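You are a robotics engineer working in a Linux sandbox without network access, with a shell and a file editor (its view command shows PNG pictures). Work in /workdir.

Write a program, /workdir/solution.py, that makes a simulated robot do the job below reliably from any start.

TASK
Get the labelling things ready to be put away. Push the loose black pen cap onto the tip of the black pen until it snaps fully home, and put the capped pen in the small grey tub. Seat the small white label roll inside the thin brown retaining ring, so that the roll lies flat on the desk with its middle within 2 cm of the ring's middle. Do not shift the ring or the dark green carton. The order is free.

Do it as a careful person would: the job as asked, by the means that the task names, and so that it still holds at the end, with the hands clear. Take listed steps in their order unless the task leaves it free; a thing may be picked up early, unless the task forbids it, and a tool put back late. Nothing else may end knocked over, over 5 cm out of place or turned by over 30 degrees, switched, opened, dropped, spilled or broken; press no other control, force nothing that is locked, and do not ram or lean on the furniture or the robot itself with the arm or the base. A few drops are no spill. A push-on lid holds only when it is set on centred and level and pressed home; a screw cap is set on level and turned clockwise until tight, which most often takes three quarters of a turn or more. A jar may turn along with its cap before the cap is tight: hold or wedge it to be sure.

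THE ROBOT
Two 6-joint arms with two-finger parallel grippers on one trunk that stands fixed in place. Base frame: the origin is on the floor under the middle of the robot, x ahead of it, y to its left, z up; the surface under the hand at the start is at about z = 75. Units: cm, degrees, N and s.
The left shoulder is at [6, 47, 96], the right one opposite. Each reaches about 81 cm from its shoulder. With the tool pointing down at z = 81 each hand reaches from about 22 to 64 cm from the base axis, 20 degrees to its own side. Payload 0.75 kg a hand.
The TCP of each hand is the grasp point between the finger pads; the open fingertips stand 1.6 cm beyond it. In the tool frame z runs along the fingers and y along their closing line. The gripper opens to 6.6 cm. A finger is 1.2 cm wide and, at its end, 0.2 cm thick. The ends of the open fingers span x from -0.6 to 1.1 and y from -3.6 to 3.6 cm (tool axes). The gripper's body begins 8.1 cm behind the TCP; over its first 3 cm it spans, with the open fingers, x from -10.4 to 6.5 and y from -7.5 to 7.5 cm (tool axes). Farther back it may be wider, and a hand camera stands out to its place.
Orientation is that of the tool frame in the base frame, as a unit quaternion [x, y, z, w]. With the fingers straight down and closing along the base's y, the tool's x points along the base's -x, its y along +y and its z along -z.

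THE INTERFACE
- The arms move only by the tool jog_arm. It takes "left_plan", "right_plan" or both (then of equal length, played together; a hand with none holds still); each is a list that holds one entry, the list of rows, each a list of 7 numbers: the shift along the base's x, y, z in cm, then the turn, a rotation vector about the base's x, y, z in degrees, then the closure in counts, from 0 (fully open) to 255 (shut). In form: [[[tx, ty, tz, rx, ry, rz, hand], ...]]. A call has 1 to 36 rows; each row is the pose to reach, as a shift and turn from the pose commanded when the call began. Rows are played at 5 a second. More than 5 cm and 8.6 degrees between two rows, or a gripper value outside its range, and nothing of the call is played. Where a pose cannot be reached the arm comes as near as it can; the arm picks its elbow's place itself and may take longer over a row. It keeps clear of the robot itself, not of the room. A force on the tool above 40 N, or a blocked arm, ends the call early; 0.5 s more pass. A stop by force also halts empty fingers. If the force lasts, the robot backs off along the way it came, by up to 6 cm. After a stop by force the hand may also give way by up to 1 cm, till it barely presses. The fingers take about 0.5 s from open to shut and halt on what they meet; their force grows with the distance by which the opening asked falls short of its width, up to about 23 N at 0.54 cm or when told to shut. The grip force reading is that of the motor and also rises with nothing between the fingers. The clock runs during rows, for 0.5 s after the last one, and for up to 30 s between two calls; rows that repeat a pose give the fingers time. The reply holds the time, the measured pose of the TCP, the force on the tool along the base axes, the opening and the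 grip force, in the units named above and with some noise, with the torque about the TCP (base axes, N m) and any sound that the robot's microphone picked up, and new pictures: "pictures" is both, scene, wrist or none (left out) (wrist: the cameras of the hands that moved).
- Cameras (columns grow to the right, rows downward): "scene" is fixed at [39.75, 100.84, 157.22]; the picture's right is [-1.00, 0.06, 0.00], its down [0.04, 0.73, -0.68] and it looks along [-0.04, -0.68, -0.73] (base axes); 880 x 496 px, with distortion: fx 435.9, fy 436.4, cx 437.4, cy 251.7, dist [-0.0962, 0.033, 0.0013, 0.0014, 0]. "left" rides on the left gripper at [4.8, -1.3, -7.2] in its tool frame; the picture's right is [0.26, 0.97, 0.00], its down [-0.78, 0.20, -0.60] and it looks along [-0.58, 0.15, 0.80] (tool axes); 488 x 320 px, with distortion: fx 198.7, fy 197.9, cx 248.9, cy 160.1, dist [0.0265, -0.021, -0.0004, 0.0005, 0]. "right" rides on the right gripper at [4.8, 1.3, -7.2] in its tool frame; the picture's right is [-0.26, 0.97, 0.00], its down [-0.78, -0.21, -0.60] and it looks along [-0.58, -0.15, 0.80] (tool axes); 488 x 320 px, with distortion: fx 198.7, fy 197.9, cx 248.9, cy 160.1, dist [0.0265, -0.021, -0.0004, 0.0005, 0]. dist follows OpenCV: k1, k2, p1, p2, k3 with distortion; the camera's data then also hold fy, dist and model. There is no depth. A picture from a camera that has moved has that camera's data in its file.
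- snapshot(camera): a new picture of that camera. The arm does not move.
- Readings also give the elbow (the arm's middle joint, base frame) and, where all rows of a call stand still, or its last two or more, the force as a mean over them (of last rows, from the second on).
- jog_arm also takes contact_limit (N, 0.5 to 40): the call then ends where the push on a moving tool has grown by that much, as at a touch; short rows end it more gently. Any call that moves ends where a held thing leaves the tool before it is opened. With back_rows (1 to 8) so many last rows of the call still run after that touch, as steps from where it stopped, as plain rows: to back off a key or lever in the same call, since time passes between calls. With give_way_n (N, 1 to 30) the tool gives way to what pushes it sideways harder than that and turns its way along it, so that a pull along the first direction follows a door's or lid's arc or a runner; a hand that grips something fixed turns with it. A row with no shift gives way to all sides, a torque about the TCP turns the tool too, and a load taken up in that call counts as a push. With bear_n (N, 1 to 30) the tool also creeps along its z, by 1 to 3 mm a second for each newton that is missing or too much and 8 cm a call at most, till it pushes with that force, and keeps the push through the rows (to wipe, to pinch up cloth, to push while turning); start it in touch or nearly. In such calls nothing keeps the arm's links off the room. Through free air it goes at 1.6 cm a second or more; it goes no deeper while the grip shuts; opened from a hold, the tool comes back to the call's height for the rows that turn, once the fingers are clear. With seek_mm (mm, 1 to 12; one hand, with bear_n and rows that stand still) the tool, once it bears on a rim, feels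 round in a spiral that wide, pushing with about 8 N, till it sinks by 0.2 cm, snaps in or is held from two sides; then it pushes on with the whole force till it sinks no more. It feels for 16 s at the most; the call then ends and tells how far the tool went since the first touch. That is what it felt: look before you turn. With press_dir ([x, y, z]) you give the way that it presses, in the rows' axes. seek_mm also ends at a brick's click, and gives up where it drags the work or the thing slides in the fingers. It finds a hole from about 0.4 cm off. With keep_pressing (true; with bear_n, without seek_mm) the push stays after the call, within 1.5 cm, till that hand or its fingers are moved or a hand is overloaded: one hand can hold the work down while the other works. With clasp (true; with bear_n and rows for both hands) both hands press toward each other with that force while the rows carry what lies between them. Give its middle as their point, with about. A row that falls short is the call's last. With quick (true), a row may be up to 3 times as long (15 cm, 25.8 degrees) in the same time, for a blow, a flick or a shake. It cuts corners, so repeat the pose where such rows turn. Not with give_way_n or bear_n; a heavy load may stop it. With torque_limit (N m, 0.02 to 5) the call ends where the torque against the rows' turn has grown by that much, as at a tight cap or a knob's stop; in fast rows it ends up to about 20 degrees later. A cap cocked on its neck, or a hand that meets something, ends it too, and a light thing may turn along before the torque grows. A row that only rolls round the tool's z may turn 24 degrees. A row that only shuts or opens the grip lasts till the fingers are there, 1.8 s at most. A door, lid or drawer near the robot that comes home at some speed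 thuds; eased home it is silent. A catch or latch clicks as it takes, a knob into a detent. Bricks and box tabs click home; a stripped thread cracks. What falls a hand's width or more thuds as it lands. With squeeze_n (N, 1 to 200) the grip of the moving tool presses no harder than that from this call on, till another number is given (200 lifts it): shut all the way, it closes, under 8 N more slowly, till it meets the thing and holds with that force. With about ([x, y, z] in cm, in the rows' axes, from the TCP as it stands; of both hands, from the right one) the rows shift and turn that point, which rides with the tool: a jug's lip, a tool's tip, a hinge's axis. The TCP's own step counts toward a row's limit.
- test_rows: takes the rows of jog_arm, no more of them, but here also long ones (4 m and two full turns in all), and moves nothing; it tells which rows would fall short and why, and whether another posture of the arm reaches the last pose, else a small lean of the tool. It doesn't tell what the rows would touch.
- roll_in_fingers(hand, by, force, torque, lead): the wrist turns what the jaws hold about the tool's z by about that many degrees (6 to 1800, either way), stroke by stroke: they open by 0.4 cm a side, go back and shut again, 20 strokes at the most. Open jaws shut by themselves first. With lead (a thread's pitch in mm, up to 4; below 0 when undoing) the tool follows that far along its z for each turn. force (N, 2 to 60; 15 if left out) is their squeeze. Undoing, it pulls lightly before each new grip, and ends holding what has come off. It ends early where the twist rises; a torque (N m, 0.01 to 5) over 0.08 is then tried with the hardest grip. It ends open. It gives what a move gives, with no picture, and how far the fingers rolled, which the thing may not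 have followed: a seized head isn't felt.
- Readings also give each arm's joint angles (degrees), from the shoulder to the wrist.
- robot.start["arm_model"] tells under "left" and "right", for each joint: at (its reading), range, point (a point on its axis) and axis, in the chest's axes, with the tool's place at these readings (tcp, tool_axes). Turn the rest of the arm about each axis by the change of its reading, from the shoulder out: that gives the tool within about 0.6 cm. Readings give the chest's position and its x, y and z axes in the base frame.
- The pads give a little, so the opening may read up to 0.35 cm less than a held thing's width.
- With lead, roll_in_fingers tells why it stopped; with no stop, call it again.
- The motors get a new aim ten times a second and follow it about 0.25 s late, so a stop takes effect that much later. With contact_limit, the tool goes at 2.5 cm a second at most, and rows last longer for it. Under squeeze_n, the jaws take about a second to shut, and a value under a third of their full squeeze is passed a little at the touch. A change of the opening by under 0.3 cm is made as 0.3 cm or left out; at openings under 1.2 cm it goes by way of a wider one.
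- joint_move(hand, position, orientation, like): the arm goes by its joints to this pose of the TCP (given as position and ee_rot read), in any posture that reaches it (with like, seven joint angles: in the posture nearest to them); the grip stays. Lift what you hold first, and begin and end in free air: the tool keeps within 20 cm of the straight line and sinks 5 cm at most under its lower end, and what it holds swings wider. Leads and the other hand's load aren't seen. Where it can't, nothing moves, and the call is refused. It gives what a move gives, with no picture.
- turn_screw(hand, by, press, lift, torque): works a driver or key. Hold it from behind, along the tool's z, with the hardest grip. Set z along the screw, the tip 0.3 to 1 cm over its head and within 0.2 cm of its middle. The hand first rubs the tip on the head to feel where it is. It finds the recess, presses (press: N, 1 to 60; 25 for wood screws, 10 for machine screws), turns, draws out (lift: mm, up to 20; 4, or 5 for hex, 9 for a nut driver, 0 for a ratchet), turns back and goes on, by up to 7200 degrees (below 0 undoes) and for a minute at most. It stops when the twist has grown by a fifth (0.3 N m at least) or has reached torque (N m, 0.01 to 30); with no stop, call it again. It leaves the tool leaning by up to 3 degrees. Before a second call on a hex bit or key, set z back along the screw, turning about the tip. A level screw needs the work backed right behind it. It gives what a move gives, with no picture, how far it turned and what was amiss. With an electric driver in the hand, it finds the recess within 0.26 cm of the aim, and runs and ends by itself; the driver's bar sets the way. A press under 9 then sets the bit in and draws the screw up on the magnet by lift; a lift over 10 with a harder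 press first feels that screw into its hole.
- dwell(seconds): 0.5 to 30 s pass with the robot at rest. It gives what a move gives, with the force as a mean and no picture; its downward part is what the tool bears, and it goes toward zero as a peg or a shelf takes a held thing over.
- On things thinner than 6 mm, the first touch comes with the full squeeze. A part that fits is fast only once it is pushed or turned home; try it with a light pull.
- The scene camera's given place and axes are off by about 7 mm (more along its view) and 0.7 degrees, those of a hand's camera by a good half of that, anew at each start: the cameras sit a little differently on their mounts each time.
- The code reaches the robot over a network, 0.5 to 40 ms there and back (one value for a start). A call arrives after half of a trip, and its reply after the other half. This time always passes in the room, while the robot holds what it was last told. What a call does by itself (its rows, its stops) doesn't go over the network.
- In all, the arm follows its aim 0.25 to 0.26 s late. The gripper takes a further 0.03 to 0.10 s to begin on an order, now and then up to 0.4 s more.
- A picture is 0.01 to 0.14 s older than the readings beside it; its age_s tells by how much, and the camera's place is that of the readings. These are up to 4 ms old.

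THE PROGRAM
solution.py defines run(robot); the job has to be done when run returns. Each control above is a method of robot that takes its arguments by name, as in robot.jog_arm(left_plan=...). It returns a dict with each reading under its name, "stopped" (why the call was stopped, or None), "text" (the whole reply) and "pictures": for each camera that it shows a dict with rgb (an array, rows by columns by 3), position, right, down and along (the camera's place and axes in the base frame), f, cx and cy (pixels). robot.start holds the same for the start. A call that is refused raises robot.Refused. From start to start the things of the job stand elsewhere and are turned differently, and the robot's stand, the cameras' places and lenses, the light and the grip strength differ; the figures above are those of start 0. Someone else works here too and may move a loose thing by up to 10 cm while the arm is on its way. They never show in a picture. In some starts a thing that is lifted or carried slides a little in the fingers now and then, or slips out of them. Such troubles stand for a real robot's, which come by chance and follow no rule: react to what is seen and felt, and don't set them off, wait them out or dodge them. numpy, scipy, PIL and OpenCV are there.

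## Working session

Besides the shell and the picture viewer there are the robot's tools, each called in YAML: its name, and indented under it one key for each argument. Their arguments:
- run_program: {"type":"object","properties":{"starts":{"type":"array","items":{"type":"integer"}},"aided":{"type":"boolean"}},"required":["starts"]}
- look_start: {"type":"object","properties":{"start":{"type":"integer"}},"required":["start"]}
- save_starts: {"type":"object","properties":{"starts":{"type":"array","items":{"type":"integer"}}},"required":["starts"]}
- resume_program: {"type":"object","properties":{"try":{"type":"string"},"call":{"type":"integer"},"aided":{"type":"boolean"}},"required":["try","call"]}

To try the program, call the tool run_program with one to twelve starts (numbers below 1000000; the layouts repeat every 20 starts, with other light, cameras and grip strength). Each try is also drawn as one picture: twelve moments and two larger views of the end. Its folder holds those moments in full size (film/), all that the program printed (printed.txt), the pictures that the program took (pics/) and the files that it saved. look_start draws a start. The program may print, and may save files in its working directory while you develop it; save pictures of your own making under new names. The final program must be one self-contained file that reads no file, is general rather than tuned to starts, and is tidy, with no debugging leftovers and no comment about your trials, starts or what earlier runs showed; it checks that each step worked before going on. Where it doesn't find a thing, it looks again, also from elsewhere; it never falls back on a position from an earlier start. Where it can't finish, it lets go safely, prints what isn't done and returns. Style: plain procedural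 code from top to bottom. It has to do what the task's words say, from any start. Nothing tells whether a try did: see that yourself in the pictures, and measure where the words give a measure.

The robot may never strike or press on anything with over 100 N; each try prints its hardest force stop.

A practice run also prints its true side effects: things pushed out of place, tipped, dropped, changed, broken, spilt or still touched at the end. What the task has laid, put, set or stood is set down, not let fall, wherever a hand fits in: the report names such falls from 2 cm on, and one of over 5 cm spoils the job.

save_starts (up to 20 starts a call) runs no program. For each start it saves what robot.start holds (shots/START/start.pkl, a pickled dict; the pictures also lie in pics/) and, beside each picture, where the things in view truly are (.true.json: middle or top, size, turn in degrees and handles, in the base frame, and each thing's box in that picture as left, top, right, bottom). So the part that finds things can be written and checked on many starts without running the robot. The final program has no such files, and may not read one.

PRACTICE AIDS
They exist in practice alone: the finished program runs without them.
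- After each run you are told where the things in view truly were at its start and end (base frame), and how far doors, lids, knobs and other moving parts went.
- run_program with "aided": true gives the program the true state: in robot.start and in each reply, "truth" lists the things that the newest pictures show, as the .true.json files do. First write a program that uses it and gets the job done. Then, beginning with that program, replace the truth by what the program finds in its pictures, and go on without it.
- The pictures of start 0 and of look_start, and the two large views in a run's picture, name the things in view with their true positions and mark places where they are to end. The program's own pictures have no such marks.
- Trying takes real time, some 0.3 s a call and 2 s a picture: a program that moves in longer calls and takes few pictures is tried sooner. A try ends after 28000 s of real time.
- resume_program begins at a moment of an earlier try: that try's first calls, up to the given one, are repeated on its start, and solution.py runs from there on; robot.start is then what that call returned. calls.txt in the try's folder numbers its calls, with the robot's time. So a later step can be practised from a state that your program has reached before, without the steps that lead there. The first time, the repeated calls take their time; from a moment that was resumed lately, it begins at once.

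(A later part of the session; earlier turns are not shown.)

```bash
cd /workdir; cat src/g_grasp.py src/i_jobs.py
```

```text
# ------------------------------------------------------------------ grasping

# For each thing: the fingers' opening round it, and the least and largest gap of a good hold.
GRIPS = {"pen": (2.2, 0.6, 1.2), "cap": (2.2, 0.6, 1.5), "roll": (4.4, 2.3, 3.6)}
OWNER = {"pen": "left", "cap": "right"}
# The place along each rod where it is held.
GRIP_AT = {"pen": 0.7, "cap": 0.0}
# How high over its goal a hand stops for its last look at each thing.
HOVER = {"pen": 2.5, "cap": 2.5, "roll": 2.5, "ring": 3.0, "tub": 7.5}
ROLLS = (0, -5, 5, -10, 10, -15, 15, -20, 20)


def rod_grasp(hand, name, leans):
    """The first of some tool leans with which a hand can take a rod, as a pose of the tool, or None."""
    place, axes = THINGS[name]
    heading = heading_of(axes[:, 0])
    for margin, (about, tilt, roll, over) in itertools.product((0.05, -0.1), leans):
        tool = lean(heading + about, tilt, roll, over)
        up = turn(flat(heading + about) * roll) @ UP
        end = PAD_END @ tool.T
        level = place + GRIP_AT[name] * flat(heading) - (end.mean(0) if tilt < 5 else end[(end @ up).argmin()])
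        if posture(hand, level, tool, 5) is None or distances(level + BODY @ tool.T, name).min() < 0.7:
            continue
        stroke = np.vstack([fingers_at(level, tool, gap) for gap in np.linspace(1, GRIPS[name][0], 5)])
        for depth in (0.4, 0.32, 0.24, 0.16):
            if distances(stroke - depth * up, name).min() > (margin if roll else min(margin, 0)):
                note("grasp", about, tilt, roll, over, depth)
                return level - depth * up, tool
    return None


def join_grasp(hand, name):
    """A grasp that leaves the working end of a rod free and in the camera's sight."""
    return rod_grasp(hand, name, [(0, tilt, roll, True) for roll in ROLLS for tilt in (45, 40, 35)])


def any_grasp(hand, name):
    """A grasp on a rod, as upright as its place allows."""
    return rod_grasp(hand, name, [(about, tilt, roll, over) for roll in ROLLS for tilt in (0, 15, 30)
                                  for about in (0, 180) for over in (True, False)])


def roll_grasp(hand, name):
    """A grasp on the roll's wall, with one finger in its core."""
    place, poses = THINGS[name][0], []
    away = heading_of(place - ARMS[hand]["points"][1])
    for tilt, about, over, side in itertools.product((0, 12, 24), range(-90, 91, 15), (False, True), (-1, 1)):
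        tool = lean(away + about, tilt, 0, over)
        tcp = place - UP * 0.7 - tool @ [0.3, side * 2.5, 1.0]
        poses.append((tcp, tool, tilt / 12 + max(stretch(hand, tcp, tool) + 2 - EASY_REACH, 0)))
    return handiest(hand, poses, GRIPS[name][0], name)


def approach(robot, hand, name, plan):
    """Bring a hand over a thing and see it closely there. Gives the pose that the plan has for it, or None."""
    for _ in range(4):
        if name in LOST:
            search(robot, hand, name)
        goal = plan(hand, name)
        if goal is None:
            return None
        views, hover = [], cleared(hand, goal[0] + UP * HOVER[name], goal[1])
        for stop in outlooks(hand, name, *hover)[::-1] + [hover]:
            travel(robot, hand, *stop)
            views.append(look_round(robot, hand))
        refit_carton(views)
        if find(views, name, 2.0, 0.6) and shows(views[-1], name):
            note("seen", name, THINGS[name][0], heading_of(THINGS[name][1][:, 0]))
            goal = plan(hand, name)
            if goal is not None:
                travel(robot, hand, *cleared(hand, goal[0] + UP * HOVER[name], goal[1]))
            return goal
        LOST.add(name)
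    raise Trouble(f"the {name} is not where it seemed to be")


def lower(robot, hand, place, axes, height=0.5):
    """Come down to a pose close over a surface, straight from a height, without bearing on the surface."""
    glide(robot, {hand: (place + UP * (height + 0.7), axes)})
    settle(robot, {hand: (place + UP * height, axes)}, 0.12, 4)
    for _ in range(3):
        glide(robot, {hand: (place, axes)}, 2)
        note("down", pose(hand)[0] - place)
        if pose(hand)[0][2] - place[2] < 0.08:
            break


def rise(robot, hand, height):
    place, axes = pose(hand)
    glide(robot, {hand: raised(hand, place + UP * height, axes)}, 5)


def take(robot, hand, name, plan):
    """Pick a thing up. Tells whether the plan had a grasp for it."""
    opening, least, largest = GRIPS[name]
    park(robot, other(hand))
    for tries_left in (2, 1, 0):
        set_gap(robot, hand, FULL_GAP)
        grasp = approach(robot, hand, name, plan)
        if grasp is None:
            return False
        set_gap(robot, hand, opening)
        lower(robot, hand, *grasp, 1.8 if name == "roll" else 0.5)
        if not tries_left or shows(look(robot, hand), name):
            break
        note("TROUBLE gone before closing", name)
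        LOST.add(name)
        rise(robot, hand, 5)
    set_gap(robot, hand, 0)
    note("gap", name, ARMS[hand]["gap"])
    if not least < ARMS[hand]["gap"] < largest:
        set_gap(robot, hand, opening)
        rise(robot, hand, 5)
        raise Trouble(f"the fingers missed the {name}")
    hold(hand, name, *THINGS[name])
    if name in RODS:
        centre_in_fingers(hand)
    rise(robot, hand, 5)
    return True


def centre_in_fingers(hand):
    """The shut fingers have laid a rod in the plane between them."""
    name, seat, axes = ARMS[hand]["held"]
    along = unit(axes[:, 0] * [1, 0, 1])
    across = np.array([0.0, -1.0, 0.0]) * np.sign(along[0])
    ARMS[hand]["held"] = ARMS[hand]["taken"] = name, seat * [1, 0, 1], np.c_[along, across, np.cross(along, across)]


def release(robot, hand, height=5.0):
    """Open the fingers round a thing and lift the hand off it."""
    set_gap(robot, hand, GRIPS[let_go(hand)][0])
    rise(robot, hand, height)
    set_gap(robot, hand, FULL_GAP)


def free_places(name):
    """Poses in which a thing can lie clear of the others; for a rod, the handy ones on the carton come first."""
    top = THINGS["carton"][0]
    spots = [np.r_[top[:2] + [x, y], desk_level()] for x in (-4, 1, -9) for y in (-20, 20, -28, 28)]
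    if name in RODS:
        spots = [top + [x, SIDE[OWNER[name]] * y, 0] for x in (0, -3, 3) for y in (2, 0, -2)] + spots
    handy = 45 if name == "cap" else -15
    for about, spot in itertools.product(sorted(range(-180, 180, 30), key=abs), spots):
        place, axes = spot + UP * (SHAPES[name][1] + 0.05), turn(UP * (handy + about))
        points = place * [1, 1, 0] + BULK[name] @ axes.T * [1, 1, 0] + UP * (spot[2] + 2.0)
        if distances(points, name).min() > 1.9 and np.linalg.norm((points - THINGS["ring"][0])[:, :2], axis=1).min() > 6.5:
            yield place, axes


def set_down(robot, hand):
    """Lay what a hand holds in a free place."""
    name = ARMS[hand]["held"][0]
    park(robot, other(hand))
    for place, axes in free_places(name):
        tcp, tool = tool_for(hand, place, axes)
        points = hand_at(tcp, tool, GRIPS[name][0])
        if posture(hand, tcp, tool) is not None and distances(points + UP * 0.3).min() > 0:
            travel(robot, hand, *cleared(hand, tcp + UP * 3, tool))
            lower(robot, hand, tcp + UP * max(-distances(points).min(), 0), tool)
            release(robot, hand)
            return
    raise Trouble(f"there is no place to lay the {name}")


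def fetch(robot, name, plan):
    """Take a rod in its own hand; if it lies awkwardly for that, lay it down anew first. Tells whether it is held."""
    owner = OWNER[name]
    for _ in range(3):
        if take(robot, owner, name, plan):
            return True
        helpers = [hand for hand in (owner, other(owner)) if any_grasp(hand, name)]
        if not helpers:
            break
        if ARMS[helpers[0]]["held"]:
            set_down(robot, helpers[0])
        if take(robot, helpers[0], name, any_grasp):
            set_down(robot, helpers[0])
    return False


# ---------------------------------------------------------------------- jobs

# The capped pen is longer than the tub's floor, so it leans from corner to corner.
PEN_SLOPE = 24.0
TUB_CORNER = np.array([5.5, 4.05, -5.25])
# How far the roll's middle may be from the ring's before the roll touches the ring.
ROLL_PLAY = 0.55


def cap_pen(robot):
    if snapped():
        return
    for name in ("pen", "cap", "pen"):
        if not holds(OWNER[name], name):
            fetch(robot, name, join_grasp)
    if not (holds("left", "pen") and holds("right", "cap")):
        raise Trouble("the pen or the cap lies where it cannot be gripped")
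    if not join(robot):
        empty_hands(robot)
        raise Trouble("the cap does not snap on")


def pen_in_tub(hand, name):
    """The tool's pose that holds the pen in the tub with its cap in a corner."""
    place, axes = THINGS[name]
    poses = []
    for x, y, roll in itertools.product((-1, 1), (-1, 1), (0, -15, 15, -30, 30)):
        corner = axes @ (TUB_CORNER * [x, y, 1])
        pen_axes = turn(UP * heading_of(corner)) @ turn([0, PEN_SLOPE, 0]) @ turn(AXIS * roll)
        poses.append((*tool_for(hand, place + corner - pen_axes[:, 0] * CAPPED_END, pen_axes), abs(roll) / 15))
    return handiest(hand, poses, GRIPS["pen"][0])


def pen_is_in_tub(views):
    """Whether some views show the pen between two corners of the tub, or flat on its floor."""
    place, axes = THINGS["tub"]
    for x, y in itertools.product((-1, 1), (-1, 1)):
        corner = axes @ (TUB_CORNER * [x, y, 1])
        pen_axes = turn(UP * heading_of(corner)) @ turn([0, PEN_SLOPE - 7, 0])
        pen, pen_axes, support, count = fit_edges(views, capped_edges, place + corner - pen_axes[:, 0] * CAPPED_END,
                                                  pen_axes, [0.4, 0.3, 0.4, 0, 3, 3])
        note("in tub", pen, support, count)
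        if support > 0.5 and count > 80:
            THINGS["pen"] = pen, pen_axes
            LOST.discard("pen")
            return True
    return False


def stow_pen(robot):
    cap_pen(robot)
    if ARMS["right"]["held"]:
        leave_cap(robot)
    park(robot, "right")
    if not ARMS["left"]["held"]:
        set_gap(robot, "left", FULL_GAP)
        if pen_is_in_tub(views_over(robot, "left", THINGS["tub"][0], [(0, -4), (0, 4)])):
            return
        if not fetch(robot, "pen", any_grasp):
            raise Trouble("the pen lies where it cannot be gripped")
    goal = approach(robot, "left", "tub", pen_in_tub)
    if goal is None:
        set_down(robot, "left")
        raise Trouble("the tub cannot be reached with this grip")
    place, axes = goal
    ahead = held_pose("left", place, axes)[1][:, 0]
    short = place - 1.5 * ahead
    glide(robot, {"left": (short + UP * 6, axes)})
    settle(robot, {"left": (short, axes)}, 0.2, 5)
    settle(robot, {"left": (place + 0.5 * ahead * [1, 1, 0], axes)}, 0.15, 2)
    note("tub", pose("left")[0] - place)
    release(robot, "left", 8)
    LOST.add("pen")
    if not pen_is_in_tub([look(robot, "left")]):
        raise Trouble("the pen is not seen in the tub")


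def roll_in_ring(hand, name):
    """The tool's pose that has the roll flat on the desk in the ring's middle."""
    place = np.r_[THINGS[name][0][:2], desk_level() + ROLL_HEIGHT]
    heading = heading_of(held_pose(hand)[1][:, 0])
    poses = [(*tool_for(hand, place, turn(UP * (heading + about))), abs(about) / 90) for about in range(-180, 180, 15)]
    return handiest(hand, poses, GRIPS["roll"][0])


def roll_is_in_ring(views):
    """Whether some views show the roll flat, and clear of the ring all round."""
    roll, axes, support, _ = fit_edges(views, roll_edges, *THINGS["roll"], [0.4, 0.4, 0.2, 2, 2, 0])
    for view in views:
        hide_roll(view, roll, axes)
    ring, _, ring_support, _ = fit_edges(views, ring_edges, *THINGS["ring"], [0.3, 0.3, 0.1, 0, 0, 0])
    note("seated", roll, axes[2, :2], support, ring, ring_support)
    THINGS["roll"] = roll, np.eye(3)
    return (support > 0.5 and ring_support > 0.3 and axes[2, 2] > np.cos(np.radians(4))
            and np.linalg.norm((roll - ring)[:2]) < ROLL_PLAY)


def seat_roll(robot):
    hand = next((hand for hand in HANDS if ARMS[hand]["held"]), None)
    hand = hand or next((hand for hand in reversed(HANDS) if take(robot, hand, "roll", roll_grasp)), None)
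    if hand is None:
        raise Trouble("the roll is out of reach")
    goal = approach(robot, hand, "ring", roll_in_ring)
    if goal is None:
        set_down(robot, hand)
        raise Trouble("the ring is out of reach")
    lower(robot, hand, *goal, 0.7)
    release(robot, hand)
    if not roll_is_in_ring(views_over(robot, hand, THINGS["ring"][0], [(0, -6), (0, 6)])):
        raise Trouble("the roll is not flat inside the ring")


def empty_hands(robot):
    for hand in HANDS:
        if ARMS[hand]["held"]:
            set_down(robot, hand)


def clear_hands(robot):
    for hand in HANDS:
        park(robot, hand)


def attempt(robot, step):
    """Try a step, and again from wherever a trouble has left things. Tells whether it was done."""
    for _ in range(5):
        try:
            step(robot)
            return True
        except (Trouble, robot.Refused) as trouble:
            note("TROUBLE", step.__name__, trouble)
            print(f"{step.__name__}: {trouble}")
    return False


def run(robot):
    set_up(robot)
    capped = stowed = seated = False
    if attempt(robot, survey):
        capped = attempt(robot, cap_pen)
        stowed = capped and attempt(robot, stow_pen)
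        seated = attempt(robot, empty_hands) and attempt(robot, seat_roll)
        attempt(robot, empty_hands)
        attempt(robot, clear_hands)
    for done, job in (capped, "cap the pen"), (stowed, "put the pen in the tub"), (seated, "seat the roll in the ring"):
        print(("done: " if done else "NOT DONE: ") + job)
```

```bash
cd /workdir; cat src/c_shapes.py src/d_find.py
```

```text
# -------------------------------------------------------------------- shapes
# Each gives the edges that an eye sees, as points and tangents in the thing's own frame.

# Radius along x, which points to the pen's tip and to the cap's mouth.
PEN_PROFILE = np.array([[-6.4, 0.48], [1.6, 0.48], [5.05, 0.46], [5.25, 0.3], [5.7, 0.19]])
PEN_RINGS = [(-6.4, 0.48, -1), (-5.4, 0.48, 0), (1.6, 0.48, 0), (5.7, 0.19, 0)]
NOSE_PROFILE = np.array([[1.0, 0.46], [5.1, 0.45], [5.15, 0.33], [5.65, 0.22], [5.7, 0.17], [6.4, 0.04]])
NOSE_RINGS = [(5.1, 0.45, 0), (5.65, 0.22, 0), (1.6, 0.47, 0)]
TIP, SHOULDER, MOUTH, BORE = 6.4, 5.1, 1.8, 0.35
CAP_PROFILE = np.array([[-1.8, 0.33], [-1.0, 0.49], [1.8, 0.5]])
CAPPED_END = SHOULDER + 2 * MOUTH
CAPPED_PROFILE = np.array([[-6.4, 0.48], [7.9, 0.48], [CAPPED_END, 0.33]])
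CAP_RINGS = [(-1.8, 0.33, -1), (1.8, 0.5, 1)]
CLIP_PROFILE = np.array([[-1.15, 0.11], [2.35, 0.11]])
CLIP_AT = np.array([0.0, 0.68, 0.0])
CARTON = np.array([16.5, 10.0, 10.3])
TUB = np.array([12.8, 9.8, 6.0])
ROLL_RADIUS, CORE_RADIUS, ROLL_HEIGHT = 4.0, 1.25, 3.6
RING_RADIUS = 4.75
AXIS = np.array([1.0, 0.0, 0.0])


def joined(parts):
    return tuple(np.vstack(column) for column in zip(*parts))


def circle(radius, count):
    angles = np.linspace(0, 2 * np.pi, count, endpoint=False)
    outward = np.c_[np.cos(angles), np.sin(angles), np.zeros(count)]
    return outward * radius, np.cross(UP, outward)


def lathe_edges(profile, rings, eye):
    """The outline of a turned part; its tangents run the same way round it."""
    along = np.arange(profile[0, 0] + 0.1, profile[-1, 0], 0.2)
    radius = np.interp(along, *profile.T)
    slope = np.gradient(radius, along)[:, None]
    across = unit(np.cross(AXIS, eye))
    parts = [(np.outer(along, AXIS) + side * np.outer(radius, across), -side * AXIS - slope * across)
             for side in (-1, 1)]
    for at, radius, end in rings:
        points, tangents = (np.roll(part, 1, axis=1) for part in circle(radius, int(72 * radius)))
        half = -1 if end * (eye[0] - at) > 0 else 1
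        shown = half * points @ unit(eye * [0, 1, 1]) > 0.3 * radius
        parts.append((points[shown] + at * AXIS, tangents[shown] * half * (end or 1)))
    return joined(parts)


def pen_edges(eye):
    return lathe_edges(PEN_PROFILE, PEN_RINGS, eye)


def capped_edges(eye):
    return lathe_edges(CAPPED_PROFILE, PEN_RINGS[:3], eye)


def front_edges(eye):
    """The front half of the pen from close by."""
    return lathe_edges(NOSE_PROFILE, NOSE_RINGS, eye)


def nose_edges(eye):
    """The pen's nose alone; its metal point counts twice."""
    points, tangents = front_edges(eye)
    return joined([(points[points[:, 0] > least], tangents[points[:, 0] > least]) for least in (4.6, 5.6)])


def shell_edges(eye):
    """The cap without its clip."""
    return lathe_edges(CAP_PROFILE, CAP_RINGS, eye)


def mouth_edges(eye):
    points, tangents = (np.roll(part, 1, axis=1) for part in circle(BORE, 24))
    return points + MOUTH * AXIS, tangents


def cap_edges(eye):
    """The common outline of the cap's body and its clip."""
    body, body_tangents = shell_edges(eye)
    clip, clip_tangents = lathe_edges(CLIP_PROFILE, [], eye - CLIP_AT)
    clip += CLIP_AT

    def outside(points, tangents, profile):
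        sight = unit(eye - points)
        points = points + 0.15 * np.cross(sight, tangents)
        nearest = points - sight * ((points * sight)[:, 1:].sum(1) / (sight[:, 1:] ** 2).sum(1))[:, None]
        return np.linalg.norm(nearest[:, 1:], axis=1) > np.interp(nearest[:, 0], *profile.T, -1, -1) + 0.02

    of_body = outside(body - CLIP_AT, body_tangents, CLIP_PROFILE)
    of_clip = outside(clip, clip_tangents, CAP_PROFILE)
    return joined([(body[of_body], body_tangents[of_body]), (clip[of_clip], clip_tangents[of_clip])])


def carton_edges(eye):
    """The outline of the box, and the edges of its top; the origin is the top's middle."""
    parts, middle = [], -UP * CARTON / 2
    for length, first, second in ((0, 1, 2), (1, 0, 2), (2, 0, 1)):
        for signs in itertools.product((-1, 1), repeat=2):
            corner = np.zeros(3)
            corner[[first, second]] = signs * CARTON[[first, second]] / 2
            facing = (eye - middle - corner)[[first, second]] * signs > 0
            if facing.sum() == 1:
                steps = np.arange(0.6, CARTON[length] - 0.4, 0.6) - CARTON[length] / 2
                tangents = np.tile(np.eye(3)[length], (len(steps), 1))
                parts.append((middle + corner + tangents * steps[:, None], tangents))
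    return joined(parts)


def tub_edges(eye):
    """The rim, with its rounded corners; the origin is the rim's middle."""
    corners, tangents = circle(1.3, 16)
    half = TUB[:2] / 2 - 1.3
    corners[:, :2] += np.sign(np.round(corners[:, :2], 6)) * half
    parts = [(corners, tangents)]
    for length, side in itertools.product((0, 1), (-1, 1)):
        steps = np.linspace(-half[length], half[length], int(4 * half[length]))
        tangents = np.tile(np.eye(3)[length], (len(steps), 1))
        parts.append((tangents * steps[:, None] + np.eye(3)[1 - length] * side * TUB / 2, tangents))
    return joined(parts)


def roll_edges(eye):
    """The top's outer and inner edge, and the near side of the foot; the origin is the top's middle."""
    rim, tangents = circle(ROLL_RADIUS, 48)
    near = (rim * (eye - rim)).sum(1) > ROLL_RADIUS * 2
    return joined([(rim, tangents), circle(CORE_RADIUS, 20), (rim[near] - UP * ROLL_HEIGHT, tangents[near])])


def ring_edges(eye):
    return circle(RING_RADIUS, 72)


# ------------------------------------------------------------------- fitting

def edge_scores(view, pixels, normals, offsets, edges):
    """How much of an edge lies at each offset across a contour.

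    The ring is a thin dark line, and the cap is told from what is round it by its blackness.
    """
    wide = np.r_[offsets[0] - [2.0, 1.5, 1.0, 0.5], offsets, offsets[-1] + [0.5, 1.0, 1.5, 2.0]]
    across = pixels[:, None] + normals[:, None] * wide[:, None]
    along = (normals[:, ::-1] * [1, -1])[:, None]
    image = view["black" if edges is cap_edges else "soft"]
    profile = np.mean([sample(image, across + step * along) for step in (-1.5, 0, 1.5)], axis=0)
    free = sample(view["free"], across[:, 4:-4]) > 0
    if edges is cap_edges:
        return np.maximum(profile[:, 1:-7] - profile[:, 7:-1], 0) * free * 1.4
    if edges is mouth_edges:
        light = np.log(profile.mean(2) + 4)
        return np.clip(light[:, 1:-7] - light[:, 7:-1], 0, 1.2) * free * 0.8
    if edges is ring_edges:
        change = np.maximum((np.minimum(profile[:, 8:], profile[:, :-8]) - profile[:, 4:-4]).mean(2), 0) * 3
    else:
        change = np.linalg.norm(profile[:, 5:-3] - profile[:, 3:-5], axis=2)
    change /= np.sqrt(profile.mean((1, 2)) + 30)[:, None]
    return change / (change + 0.8) * free


def contour(view, edges, place, axes):
    """A thing's edges in a view: pixels, normals, and how each moves along its normal with the pose."""
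    points, tangents = edges((view["eye"] - place) @ axes)
    points, tangents = points @ axes.T, tangents @ axes.T
    pixels = project(view, place + points)
    shown = sample(view["free"], pixels) > 0
    points, tangents, pixels = points[shown], tangents[shown], pixels[shown]
    normals = unit(project(view, place + points + 0.01 * tangents) - pixels)[:, ::-1] * [1, -1]
    slopes = np.stack([((project(view, place + points + 0.01 * axis) - pixels) * normals).sum(1) * 100
                       for axis in np.eye(3)], 1)
    return pixels, normals, np.c_[slopes @ axes, np.radians(np.cross(points, slopes)) @ axes]


def fit_edges(views, edges, place, axes, spread, search=True):
    """Fit a shape to the edges in some views, from a pose that is known to within spread.

    The spread is three shifts and three turns in the thing's own axes. Gives the pose, the
    mean strength of the edges found, and how many points of them the views show.
    """
    if not views:
        return place, axes, 0.0, 0
    spread = np.array(spread, float) + 1e-4
    state, chance = np.zeros(6 + 2 * len(views)), np.random.default_rng(0)
    prior = np.diag(np.r_[spread, np.full(2 * len(views), 0.7 if len(views) > 1 else 0.01)] ** -2)
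    for span in ([16] if search else []) + [3, 2, 1.5, 1.5, 1.5]:
        offsets, rows, scores = np.arange(-span - 0.5, span + 0.6, 0.5), [], []
        for k, view in enumerate(views):
            pixels, normals, slopes = contour(view, edges, place + axes @ state[:3], axes @ turn(state[3:6]))
            scores.append(edge_scores(view, pixels + state[6 + 2 * k:8 + 2 * k], normals, offsets, edges))
            rows.append(np.c_[slopes, np.kron(np.eye(len(views))[k], normals)])
        rows, scores = np.vstack(rows), np.vstack(scores)
        if len(rows) < 12:
            return place, axes, 0.0, 0
        if span > 3:
            scores = cv2.GaussianBlur(scores, (7, 1), 1.5)
            for scale in (1.0, 0.5, 0.25):
                tries = state[:6] + chance.normal(size=(1500, 6)) * spread * scale
                tries[0] = state[:6]
                at = np.clip(np.round((tries @ rows[:, :6].T - offsets[0]) * 2), 0, len(offsets) - 1).astype(int)
                worth = scores[np.arange(len(scores)), at].mean(1) - 0.004 * ((tries / spread) ** 2).sum(1)
                state[:6] = tries[worth.argmax()]
            continue
        found, strength = peak(scores * np.exp(-0.15 * (offsets / span) ** 2), offsets)
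        change = np.zeros(len(state))
        for _ in range(4):
            weights = 2 * strength ** 2 / (1 + ((found - rows @ change) / (0.3 * span)) ** 2)
            change = np.linalg.solve((rows.T * weights) @ rows + prior, (rows.T * weights) @ found - prior @ state)
        state += change
    support = np.mean(strength * (np.abs(found - rows @ change) < 0.9))
    return place + axes @ state[:3], axes @ turn(state[3:6]), support, len(rows)


def best_fit(view, edges, starts, spread):
    """The strongest of the fits that begin at some poses."""
    return max((fit_edges([view], edges, *start, spread) for start in starts), key=lambda fit: fit[2] * min(fit[3], 24))

# ------------------------------------------------------------------- finding

DESK = 75.0
CELL = 0.2
GRID = np.stack(np.meshgrid(np.arange(24.0, 72.0, CELL), np.arange(-54.0, 54.0, CELL), indexing="ij"), -1)
# For each thing: its edges, its origin's height over what it lies on, the headings to try,
# and the least match and edge strength that count as found.
SHAPES = {"carton": (carton_edges, CARTON[2], range(0, 180, 3), 0.25, 0.55),
          "tub": (tub_edges, TUB[2], range(0, 180, 4), 0.3, 0.5),
          "roll": (roll_edges, ROLL_HEIGHT, [0], 0.35, 0.55),
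          "ring": (ring_edges, 0.1, [0], 0.2, 0.4),
          "pen": (pen_edges, 0.5, range(0, 360, 3), 0.17, 0.56),
          "cap": (cap_edges, 0.5, range(0, 360, 8), 0.22, 0.62)}
# Strips (from x, to x, at y) in pairs: the pen is lighter at the first, the cap blacker.
# The last two pairs still show when the fingers stand round the thing.
CONTRASTS = {"pen": [((-5.1, -4.0, 0), (-6.2, -5.7, 0)), ((-5.1, -4.0, 0), (2.0, 3.2, 0)),
                     ((0.3, 1.2, 0), (2.0, 3.2, 0)), ((0.3, 1.2, 0), (3.5, 4.8, 0))],
             "cap": [((-0.5, 1.4, 0), (-0.5, 1.5, 1.2)), ((-1.4, 0.0, 0), (-0.5, 1.5, -0.9)),
                     ((0.6, 1.4, 0), (2.4, 3.0, 0)), ((-1.4, 0.0, 0), (-3.0, -2.4, 0))]}
THINGS = {}
LOST = set()


def edge_map(views, height, name):
    """The edges that views agree on in a level plane, as vectors at twice their angle."""
    grid = np.dstack([GRID, np.full(GRID.shape[:2], height)])
    total, weights = np.zeros(GRID.shape, np.float32), np.full(GRID.shape[:2], 0.3, np.float32)
    for view in views:
        pixels = project(view, grid).astype(np.float32)
        sight = view["eye"] - grid
        distance = np.linalg.norm(sight, axis=2)
        weight = cv2.erode(cv2.remap(view["free"], pixels, None, cv2.INTER_NEAREST), np.ones((5, 5), np.uint8))
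        weight = weight * np.clip(30 * sight[..., 2] / distance ** 2, 0, 1) ** 2
        image = np.dstack([view["black"] * 2] * 3) if name == "cap" else np.sqrt(view["soft"] + 30)
        fine = cv2.remap(image, cv2.resize(pixels, None, fx=2, fy=2), None, cv2.INTER_LINEAR)
        image = cv2.resize(fine, None, fx=0.5, fy=0.5, interpolation=cv2.INTER_AREA)
        by_x, by_y = cv2.Sobel(image, -1, 0, 1), cv2.Sobel(image, -1, 1, 0)
        doubled = np.dstack([(by_x ** 2 - by_y ** 2).sum(2), 2 * (by_x * by_y).sum(2)])
        total += doubled * (weight / ((by_x ** 2 + by_y ** 2).sum(2) + 4.0))[..., None]
        weights += weight
    return cv2.GaussianBlur(total / weights[..., None], (0, 0), 1.0)


def contrasts(views, name, places, headings, hidden):
    """How well each pair of strips fits a thing at each of some places, from 0 to 1, or a value if it is hidden."""
    if name not in CONTRASTS:
        return np.ones((len(places), 1))
    pairs, angles = np.array(CONTRASTS[name]), np.radians(headings)[:, None, None, None]
    x, y = np.linspace(pairs[..., 0], pairs[..., 1], 4, axis=-1), pairs[..., 2:]
    points = places[:, None, None, None] + np.stack([x * np.cos(angles) - y * np.sin(angles),
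                                                     x * np.sin(angles) + y * np.cos(angles), 0 * x * angles], -1)
    total, weights = hidden * 1e-3, 1e-3
    for view in views:
        pixels = project(view, points)
        sight = view["eye"] - places
        weight = (sample(view["free"], pixels) > 0).all((2, 3)) * (30 * sight[:, 2:] / (sight ** 2).sum(1)[:, None]) ** 2
        image = view["black"] * 1.4 if name == "cap" else np.log(view["soft"].mean(2) + 12) * 2.4
        values = sample(image, pixels).mean(3)
        grey = sample(view["grey"], pixels).mean(3).min(2) if name == "pen" else 1
        total, weights = total + weight * grey * np.clip(values[..., 0] - values[..., 1], -1, 1.5), weights + weight
    return np.clip(total / weights, 0, 1)


def candidates(views, name, height, allowed):
    """The few places and headings where a thing best matches the views at a height."""
    if not views or not allowed.any():
        return []
    edges, _, headings = SHAPES[name][:3]
    field, scores = edge_map(views, height, name), []
    points, tangents = edges(UP * 1000)
    half = int(np.linalg.norm(points, axis=1).max() / CELL) + 2
    for heading in headings:
        cells = np.round(points @ turn(UP * heading).T / CELL).astype(int) + half
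        angles = 2 * np.radians(heading_of(tangents.T) + heading + 90)
        kernel = np.zeros((2 * half + 1, 2 * half + 1, 2), np.float32)
        np.add.at(kernel, (cells[:, 0], cells[:, 1]), np.c_[np.cos(angles), np.sin(angles)] / len(points))
        scores.append(sum(cv2.filter2D(field[..., i], -1, kernel[..., i]) for i in (0, 1)) * allowed)
    scores = np.array(scores)
    which, row, column = np.unravel_index(np.argpartition(-scores.ravel(), 8000)[:8000], scores.shape)
    places, headings = np.c_[GRID[row, column], np.full(len(row), height)], np.array(headings)[which]
    scores = scores[which, row, column] * contrasts(views, name, places, headings, 0).min(1)
    found = []
    while len(found) < 3 and scores.max() > 0.08:
        best = scores.argmax()
        found.append((places[best], headings[best], scores[best]))
        scores[(np.linalg.norm(places - places[best], axis=1) < 1.5) & (np.cos(np.radians(headings - headings[best])) > 0.5)] = 0
    return found


def rests(name):
    """The levels that a thing may lie on, each with the cells of the grid where it may."""
    free = (GRID[..., 0] > 28) & (GRID[..., 0] < 68)
    if name == "carton":
        return [(DESK, free)]
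    place, axes = THINGS["carton"]
    on_carton = (np.abs((GRID - place[:2]) @ axes[:2, :2]) < CARTON[:2] / 2).all(2)
    if name == "cap" and "pen" in THINGS:
        pen, pen_axes = THINGS["pen"]
        free &= (np.abs((GRID - pen[:2]) @ pen_axes[:2, :2]) > [6.0, 0.9]).any(2)
    levels = [(place[2] - CARTON[2], free & ~on_carton)]
    if name in CONTRASTS:
        levels.append((place[2], free & on_carton))
    if name == "pen" and "tub" in THINGS:
        rim, rim_axes = THINGS["tub"]
        levels.append((rim[2], (np.abs((GRID - rim[:2]) @ rim_axes[:2, :2]) < TUB[:2] / 2).all(2)))
    return levels


def find(views, name, within=None, share=1.0):
    """Find a thing in some views, within some way of where it last was, and note its pose.

    The views need show only a share of it. Tells whether it was found.
    """
    edges, rise, _, least_score, least_support = SHAPES[name]
    height_spread = 0.12 if name in CONTRASTS else 0.3
    near = np.linalg.norm(GRID - THINGS[name][0][:2], axis=2) < within if within else True
    fits = []
    for level, allowed in rests(name):
        for place, heading, score in candidates(views, name, level + rise, allowed & near):
            for roll in (-22, -158) if name == "cap" else (0,):
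                if score > least_score * share:
                    fit = fit_edges(views, edges, place, turn(UP * heading) @ turn(AXIS * roll),
                                    [0.25, 0.25, height_spread, 0.5, 0.5, 3])
                    fits.append((fit[2] * score ** 0.3, fit))
    fits = [(worth, fit) for worth, fit in fits if fit[2] > least_support]
    if fits:
        THINGS[name] = max(fits, key=lambda item: item[0])[1][:2]
        LOST.discard(name)
    return bool(fits)


def shows(view, name):
    """Whether a view shows a thing where it is noted, unless that place is hidden from it."""
    place, axes = THINGS[name]
    _, _, support, count = fit_edges([view], SHAPES[name][0], place, axes, [0.1, 0.1, 0.1, 0.5, 0.5, 1], False)
    colours = contrasts([view], name, place[None], [heading_of(axes[:, 0])], 1)[0, -2:].min()
    return count < 20 or (support > 0.8 * SHAPES[name][4] and colours > 0.3)
```

```bash
cd /workdir; cat src/h_join.py; cat dev/build.py dev/final.py dev/res.py; ls dev; python3 dev/final.py; wc solution.py
```

```text
# ------------------------------------------------------------------- joining

JOIN_AT = np.array([44.0, 3.0, 94.0])
# The hands roll apart about the rods' line, so that their cameras see it from two sides.
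JOIN_ROLLS = {"left": (-52, -44, -36), "right": (-28, -22, -16, -10)}
# For each rod: the edges and the play that the camera of its own hand measures, then those for the other hand.
GAUGES = {"pen": (nose_edges, [0.3, 0.03, 0.02, 0, 0.1, 1.0], front_edges, [0.3, 0.3, 0.3, 0, 2, 2]),
          "cap": (shell_edges, [0.3, 0.08, 0.02, 0, 0.1, 1.0], mouth_edges, [0.3, 0.3, 0.3, 0, 0.1, 0.1])}


def join_pose(hand, gap):
    """The tool's pose that holds a rod level and points it at the other rod across a gap."""
    name, seat, seat_axes = ARMS[hand]["held"]
    end = seat + seat_axes[:, 0] * (TIP if name == "pen" else MOUTH)
    tilt = np.degrees(np.arctan2(seat_axes[2, 0], seat_axes[0, 0]))
    for roll in JOIN_ROLLS[hand]:
        tool = lean(-90 * SIDE[hand], tilt, roll, True)
        places = [JOIN_AT + [0, SIDE[hand] * apart / 2, 0] - tool @ end for apart in (gap, -2, 10)]
        if all(posture(hand, place, tool) is not None for place in places):
            return places[0], tool
    raise Trouble(f"the {name} cannot be held up for joining")


def gauge(views, hand):
    """Measure a rod in its hand with both cameras. Tells whether both saw it.

    Each view gives a plane that holds the rod's axis, so errors of the cameras' places shift both rods alike.
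    """
    name, (place, axes) = ARMS[hand]["held"][0], held_pose(hand)
    own_edges, own_spread, edges, spread = GAUGES[name]
    (tcp, tool), (_, seat, seat_axes) = pose(hand), ARMS[hand]["taken"]
    across = unit(np.cross(axes[:, 0], place - views[other(hand)]["eye"]))
    slid = [(tcp + tool @ (seat + seat_axes[:, 0] * x), tool @ seat_axes) for x in (0, -0.8, 0.8)]
    shifted = [(place + axes[:, 0] * x + across * y, axes) for x in (0, -0.8, 0.8) for y in (0, -0.5, 0.5, -1, 1)]
    fits = {hand: best_fit(views[hand], own_edges, slid, own_spread),
            other(hand): best_fit(views[other(hand)], edges, shifted, spread)}
    end = SHOULDER if name == "pen" else MOUTH
    sights = {by: fit[0] + end * fit[1][:, 0] - views[by]["eye"] for by, fit in fits.items()}
    normals = {by: unit(np.cross(sights[by], fit[1][:, 0])) for by, fit in fits.items()}
    axis = unit(np.cross(*normals.values()))
    axis *= np.sign(axis @ axes[:, 0])
    reach = (views["left"]["eye"] - views["right"]["eye"]) @ normals["left"] / (sights["right"] @ normals["left"])
    place = views["right"]["eye"] + reach * sights["right"] - end * axis
    note("gauge", name, *[x for fit in fits.values() for x in fit[2:]], "moved", (place - held_pose(hand)[0]) @ axes, np.degrees(axis @ axes)[1:])
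    if fits[hand][2] < 0.35 or fits[other(hand)][2] < 0.4:
        return False
    hold(hand, name, place, turn(np.degrees(np.cross(axes[:, 0], axis))) @ axes)
    return True


def gauge_rods(robot, hands):
    views = {hand: look(robot, hand) for hand in HANDS}
    return all([gauge(views, hand) for hand in hands])


def misfit():
    """How far along the pen the cap's mouth is, and the shift that puts the pen's axis through its middle."""
    (pen, pen_axes), (cap, cap_axes) = held_pose("left"), held_pose("right")
    mouth = cap + MOUTH * cap_axes[:, 0] - pen
    return mouth @ pen_axes[:, 0], mouth - pen_axes[:, 0] * (mouth @ pen_axes[:, 0])


def pen_at(depth):
    """The left tool's pose that has the pen on the cap's axis, with the mouth at a place along the pen."""
    pen_axes, (cap, cap_axes) = held_pose("left")[1], held_pose("right")
    axes = turn(np.degrees(np.cross(pen_axes[:, 0], -cap_axes[:, 0]))) @ pen_axes
    return tool_for("left", cap + (depth + MOUTH) * cap_axes[:, 0], axes)


def line_up(robot):
    """Bring the pen's point close before the middle of the cap's mouth. Tells whether both were seen."""
    relax(robot, "right")
    for depth in (TIP + 0.7, TIP + 0.4):
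        if not gauge_rods(robot, HANDS):
            return False
        settle(robot, {"left": pen_at(depth)}, 0.1, 3)
    return True


def thread(robot):
    """Steer the pen's nose into the cap in small steps; where it catches on the rim, feel round for the way.

    Tells whether it went in.
    """
    axes, aimed, stalls = held_pose("left")[1], misfit()[0], 0
    while stalls < 14 and misfit()[0] > SHOULDER + 0.32:
        depth, aside = misfit()
        note("thread", depth, aside, aimed, stalls)
        step = 0.15
        if depth - aimed > 0.42:
            stalls, step = stalls + 1, 0.0
            aside = aside + axes @ turn(AXIS * 60 * stalls) @ UP * min(0.1 * stalls, 0.4)
        nudge(robot, {"left": axes[:, 0] * step + aside * 0.7})
        aimed -= step
    depth, aside = misfit()
    return depth < SHOULDER + 0.8 and np.linalg.norm(aside) < 0.5


def snapped():
    """Whether the cap was heard to snap on, and not to pop off since."""
    sounds = " ".join(HEARD)
    return sounds.rfind("snap") > sounds.rfind("pop")


def press(robot):
    """Push pen and cap together with a growing force till they snap, or slide in the fingers."""
    axis, first = held_pose("left")[1][:, 0], misfit()[0]
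    starts = {hand: pose(hand)[0] for hand in HANDS}
    for force in np.arange(1.5, 12.1, 1.5):
        if snapped() or misfit()[0] < SHOULDER - 0.6:
            break
        ahead = axis * ((first - misfit()[0]) / 2 + 0.08)
        shifts = {hand: 0.6 * (starts[hand] + SIDE[hand] * ahead - pose(hand)[0]) for hand in HANDS}
        nudge(robot, shifts, axis * force)
        note("press", force, *misfit())
    nudge(robot, {hand: np.zeros(3) for hand in HANDS})


def join(robot):
    """Push the cap in the right hand onto the pen in the left. Tells whether it snapped home."""
    for hand in reversed(HANDS):
        travel(robot, hand, *join_pose(hand, 10))
    settle(robot, {hand: join_pose(hand, 3) for hand in HANDS}, 0.25)
    gauge_rods(robot, ["left"])
    settle(robot, {hand: join_pose(hand, 1) for hand in HANDS}, 0.15)
    for _ in range(4):
        if line_up(robot) and thread(robot):
            press(robot)
        if snapped():
            return True
        note(look(robot, "right") and "failed round")
        for hand in HANDS:
            relax(robot, hand)
        glide(robot, {"left": pen_at(TIP + 1.0)}, 2)
        note("back", *misfit())
    glide(robot, {hand: join_pose(hand, 10) for hand in HANDS})
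    return False


def leave_cap(robot):
    """Take the right hand off the cap, which the pen now carries."""
    for hand in HANDS:
        relax(robot, hand)
    ARMS["right"]["held"] = None
    set_gap(robot, "right", GRIPS["cap"][0])
    place, axes = pose("right")
    glide(robot, {"right": (place - axes[:, 2] * 3, axes)}, 4)
    glide(robot, {"right": (place - axes[:, 2] * 3 - [0, 6, 0], axes)})
"""build.py [extra.py] [run call]: dev build into solution.py"""
import sys,glob,pickle,base64
s=''.join(open(f).read() for f in sorted(glob.glob('/workdir/src/*.py')))
a=sys.argv[1:]
if a and a[0].endswith('.py'): s+='\n'+open(a.pop(0)).read()
if a:
    L=pickle.load(open(a[0]+'/log.pkl','rb')); e=L[int(a[1])]; print(e[0],e[3]['stack'])
    s+="\n_STATE=%r\n"%base64.b64encode(pickle.dumps(e[3]['state'])).decode()
s+=open('/workdir/dev/harness.py').read()
open('/workdir/solution.py','w').write(s); compile(s,'s','exec')
"""final.py: the clean build into solution.py"""
import glob,re
s=''.join(open(f).read() for f in sorted(glob.glob('/workdir/src/*.py')))
s=''.join(l for l in s.splitlines(True) if not re.search(r'\bnote\(',l))
compile(s,'s','exec'); open('/workdir/solution.py','w').write(s); print(len(s.splitlines()),'lines; longest',max(map(len,s.splitlines())))
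"""res.py NNN: end state and events of each try"""
from ld import *
import os,re
for d in sorted(glob.glob('/workdir/runs/%s_*'%sys.argv[1]),key=lambda s:int(s.split('start')[1])):
    N=open(d+'/notes.txt').read().split('\n')
    st=[l for l in N if ' thread ' in l]; pr=[l for l in N if ' press ' in l and 'REPLY' not in l]
    print('==',os.path.basename(d),'threads',len(st),'stalls',max([int(l.split()[-1]) for l in st] or [0]),'press',' '.join(pr[-1].split()[2:4]) if pr else '-', 'grasps',[' '.join(l.split()[3:]) for l in N if ' grasp ' in l][1::2],open(d+'/printed.txt').read().count('done: '),'done')
    last=None;n=0
    for l in N:
        if re.search('TROUBLE|REPLY|search|back|Traceback|Error',l) and not l.endswith("['heard: snap']"):
            k=l.split(' ',1)[1]
            if k!=last and n<int(sys.argv[2] if len(sys.argv)>2 else 10): print('  ',l.replace('jog_arm attempt/','')[:200]); n+=1
            last=k
an1.py
an10.py
an11.py
an12.py
an13.py
an14.py
an15.py
an16.py
an17.py
an18.py
an19.py
an2.py
an20.py
an21.py
an22.py
an23.py
an24.py
an25.py
an26.py
an27.py
an28.py
an29.py
an3.py
an30.py
an31.py
an32.py
an33.py
an34.py
an35.py
an4.py
an40.py
an41.py
an42.py
an43.py
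an44.py
an45.py
an46.py
an5.py
an6.py
an7.py
an8.py
an9.py
ba.py
base.py
build.py
chk.py
crop.py
final.py
final_v1.py
fing.py
geo.py
harness.py
kin.py
layouts.py
ld.py
ld2.py
mont.py
res.py
show.py
src_v1
src_v2
src_v3
sub.py
sum.sh
t1.py
t2.py
t3.py
t4.py
t5.py
t6.py
t7.py
t8.py
1665 lines; longest 129
 1665  9832 75508 solution.py
```

run_program:
  starts: [100,112]

```text
start 100: the program ran to its end; ended at 232 s after 158 calls; force stops 0; side effects: none; picture: runs/027_start100/film.png
truly, at the start (base frame, cm): gel pen middle [52.0, 4.2, 85.8], turned -90.0 degrees; desk waste tub middle [41.5, 23.1, 78.0], turned 51.0 degrees; small label roll middle [40.9, -28.9, 76.8], turned 176.0 degrees; bare desk strip top [42.7, 13.0, 75.0], turned -90.0 degrees; pen cap middle [47.7, -3.5, 85.7], turned 0.0 degrees; brown rubber band middle [48.1, -12.3, 75.1], turned -89.0 degrees; sealed cragfil carton middle [48.0, 0.0, 80.1], turned -90.0 degrees; tester switch middle [64.4, -24.6, 78.9], turned to -12.0 degrees (shut -12.0, open 12.0); test key middle [69.8, -24.6, 78.8], slid to -0.0 (shut 0.0, open 0.2); sponge middle [62.0, -40.0, 76.6]; screen tester middle [71.0, -19.0, 77.4], turned -90.0 degrees; contact bar middle [74.2, -6.9, 85.2], turned to 110.0 degrees (shut 0.0, open 110.0)
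truly, at the end (base frame, cm): gel pen middle [41.9, 22.6, 78.1], turned 25.0 degrees; desk waste tub middle [41.6, 23.6, 78.0], turned 52.0 degrees; small label roll middle [48.1, -12.5, 76.8], turned -151.0 degrees; bare desk strip top [42.7, 13.0, 75.0], turned -90.0 degrees; pen cap middle [40.2, 28.7, 76.4], turned -165.0 degrees; near dust flap of the y-series carton middle [56.7, 52.5, 86.7], turned to 142.0 degrees (shut 0.0, open 150.0); y-series carton tuck flap middle [67.8, 46.1, 95.7], turned to 18.0 degrees (shut 4.0, open 90.0); tester switch middle [64.4, -24.6, 78.9], turned to -12.0 degrees (shut -12.0, open 12.0); brown rubber band middle [48.1, -12.3, 75.1], turned -89.0 degrees; y-series carton lid middle [67.8, 46.0, 90.4], turned to 100.0 degrees (shut 0.0, open 175.0); sponge middle [62.0, -40.0, 76.6]; lot k pouch middle [67.1, 37.3, 77.2]; test key middle [69.8, -24.6, 78.8], slid to -0.0 (shut 0.0, open 0.2); lot k pouch middle [67.0, 37.4, 76.3]; lot k pouch middle [66.7, 37.3, 75.4]; protective film middle [66.9, 22.4, 75.6], its own corners [[58.4, 25.4, 75.6], [58.9, 18.5, 75.6], [74.6, 19.6, 75.6], [74.1, 26.5, 75.6]], 100% lying open
truly, parts that move: tester switch turns from -12 (shut) to 12 (open) degrees: -12 at the start, -12 to -12 on the way, -12 at the end; test key slides from 0 (shut) to 2 (open) mm: -0 at the start, -0 to -0 on the way, -0 at the end; contact bar turns from 0 (shut) to 110 (open) degrees: 110 at the start, 110 to 110 on the way, 110 at the end; near dust flap of the y-series carton turns from 0 (shut) to 150 (open) degrees: 142 at the start, 142 to 142 on the way, 142 at the end; y-series carton tuck flap turns from 4 (shut) to 90 (open) degrees: 18 at the start, 18 to 18 on the way, 18 at the end; y-series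 carton lid turns from 0 (shut) to 175 (open) degrees: 100 at the start, 100 to 100 on the way, 100 at the end
done: cap the pen
done: put the pen in the tub
done: seat the roll in the ring

start 112: the program ran to its end; ended at 247 s after 158 calls; force stops 0; side effects: none; picture: runs/027_start112/film.png
truly, at the start (base frame, cm): gel pen middle [57.0, -0.8, 85.8], turned -90.0 degrees; desk waste tub middle [46.6, 8.9, 78.0], turned 60.0 degrees; small label roll middle [57.9, -31.4, 76.8], turned -64.0 degrees; bare desk strip top [47.7, 8.0, 75.0], turned -90.0 degrees; brown rubber band middle [40.7, -26.7, 75.1], turned -89.0 degrees; pen cap middle [52.7, -8.5, 85.7], turned 0.0 degrees; near dust flap of the y-series carton middle [61.7, 47.5, 86.7], turned to 142.0 degrees (shut 0.0, open 150.0); sealed cragfil carton middle [53.0, -5.0, 80.1], turned -90.0 degrees; ink pad middle [67.0, 62.0, 75.6], turned -90.0 degrees; tester switch middle [69.4, -29.6, 78.9], turned to -12.0 degrees (shut -12.0, open 12.0); sponge middle [67.0, -45.0, 76.6]; y-series carton tuck flap middle [72.8, 41.1, 95.7], turned to 18.0 degrees (shut 4.0, open 90.0); rubber stamp middle [76.0, 62.0, 78.9], turned -90.0 degrees; y-series carton lid middle [72.8, 41.0, 90.4], turned to 100.0 degrees (shut 0.0, open 175.0)
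truly, at the end (base frame, cm): gel pen middle [45.5, 8.8, 77.9], turned -2.0 degrees; desk waste tub middle [46.6, 8.8, 78.0], turned 60.0 degrees; small label roll middle [40.8, -26.6, 76.8], turned -62.0 degrees; bare desk strip top [47.7, 8.0, 75.0], turned -90.0 degrees; brown rubber band middle [40.7, -26.7, 75.1], turned -89.0 degrees; near dust flap of the y-series carton middle [61.7, 47.5, 86.7], turned to 142.0 degrees (shut 0.0, open 150.0); pen cap middle [51.9, 9.4, 76.2], turned 117.0 degrees; y-series carton tuck flap middle [72.8, 41.1, 95.7], turned to 18.0 degrees (shut 4.0, open 90.0); sealed cragfil carton middle [53.0, -5.3, 80.1], turned -92.0 degrees; y-series carton lid middle [72.8, 41.0, 90.4], turned to 100.0 degrees (shut 0.0, open 175.0); tester switch middle [69.4, -29.6, 78.9], turned to -12.0 degrees (shut -12.0, open 12.0); sponge middle [67.0, -45.0, 76.6]; lot k pouch middle [72.1, 32.4, 77.2]; lot k pouch middle [71.9, 32.4, 76.3]; lot k pouch middle [71.7, 32.4, 75.4]; test key middle [74.8, -29.6, 78.8], slid to -0.0 (shut 0.0, open 0.2)
truly, parts that move: near dust flap of the y-series carton turns from 0 (shut) to 150 (open) degrees: 142 at the start, 142 to 142 on the way, 142 at the end; tester switch turns from -12 (shut) to 12 (open) degrees: -12 at the start, -12 to -12 on the way, -12 at the end; y-series carton tuck flap turns from 4 (shut) to 90 (open) degrees: 18 at the start, 18 to 18 on the way, 18 at the end; y-series carton lid turns from 0 (shut) to 175 (open) degrees: 100 at the start, 100 to 100 on the way, 100 at the end; test key slides from 0 (shut) to 2 (open) mm: -0 at the start, -0 to -0 on the way, -0 at the end; contact bar turns from 0 (shut) to 110 (open) degrees: 110 at the start, 110 to 110 on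 the way, 110 at the end
done: cap the pen
done: put the pen in the tub
done: seat the roll in the ring
```

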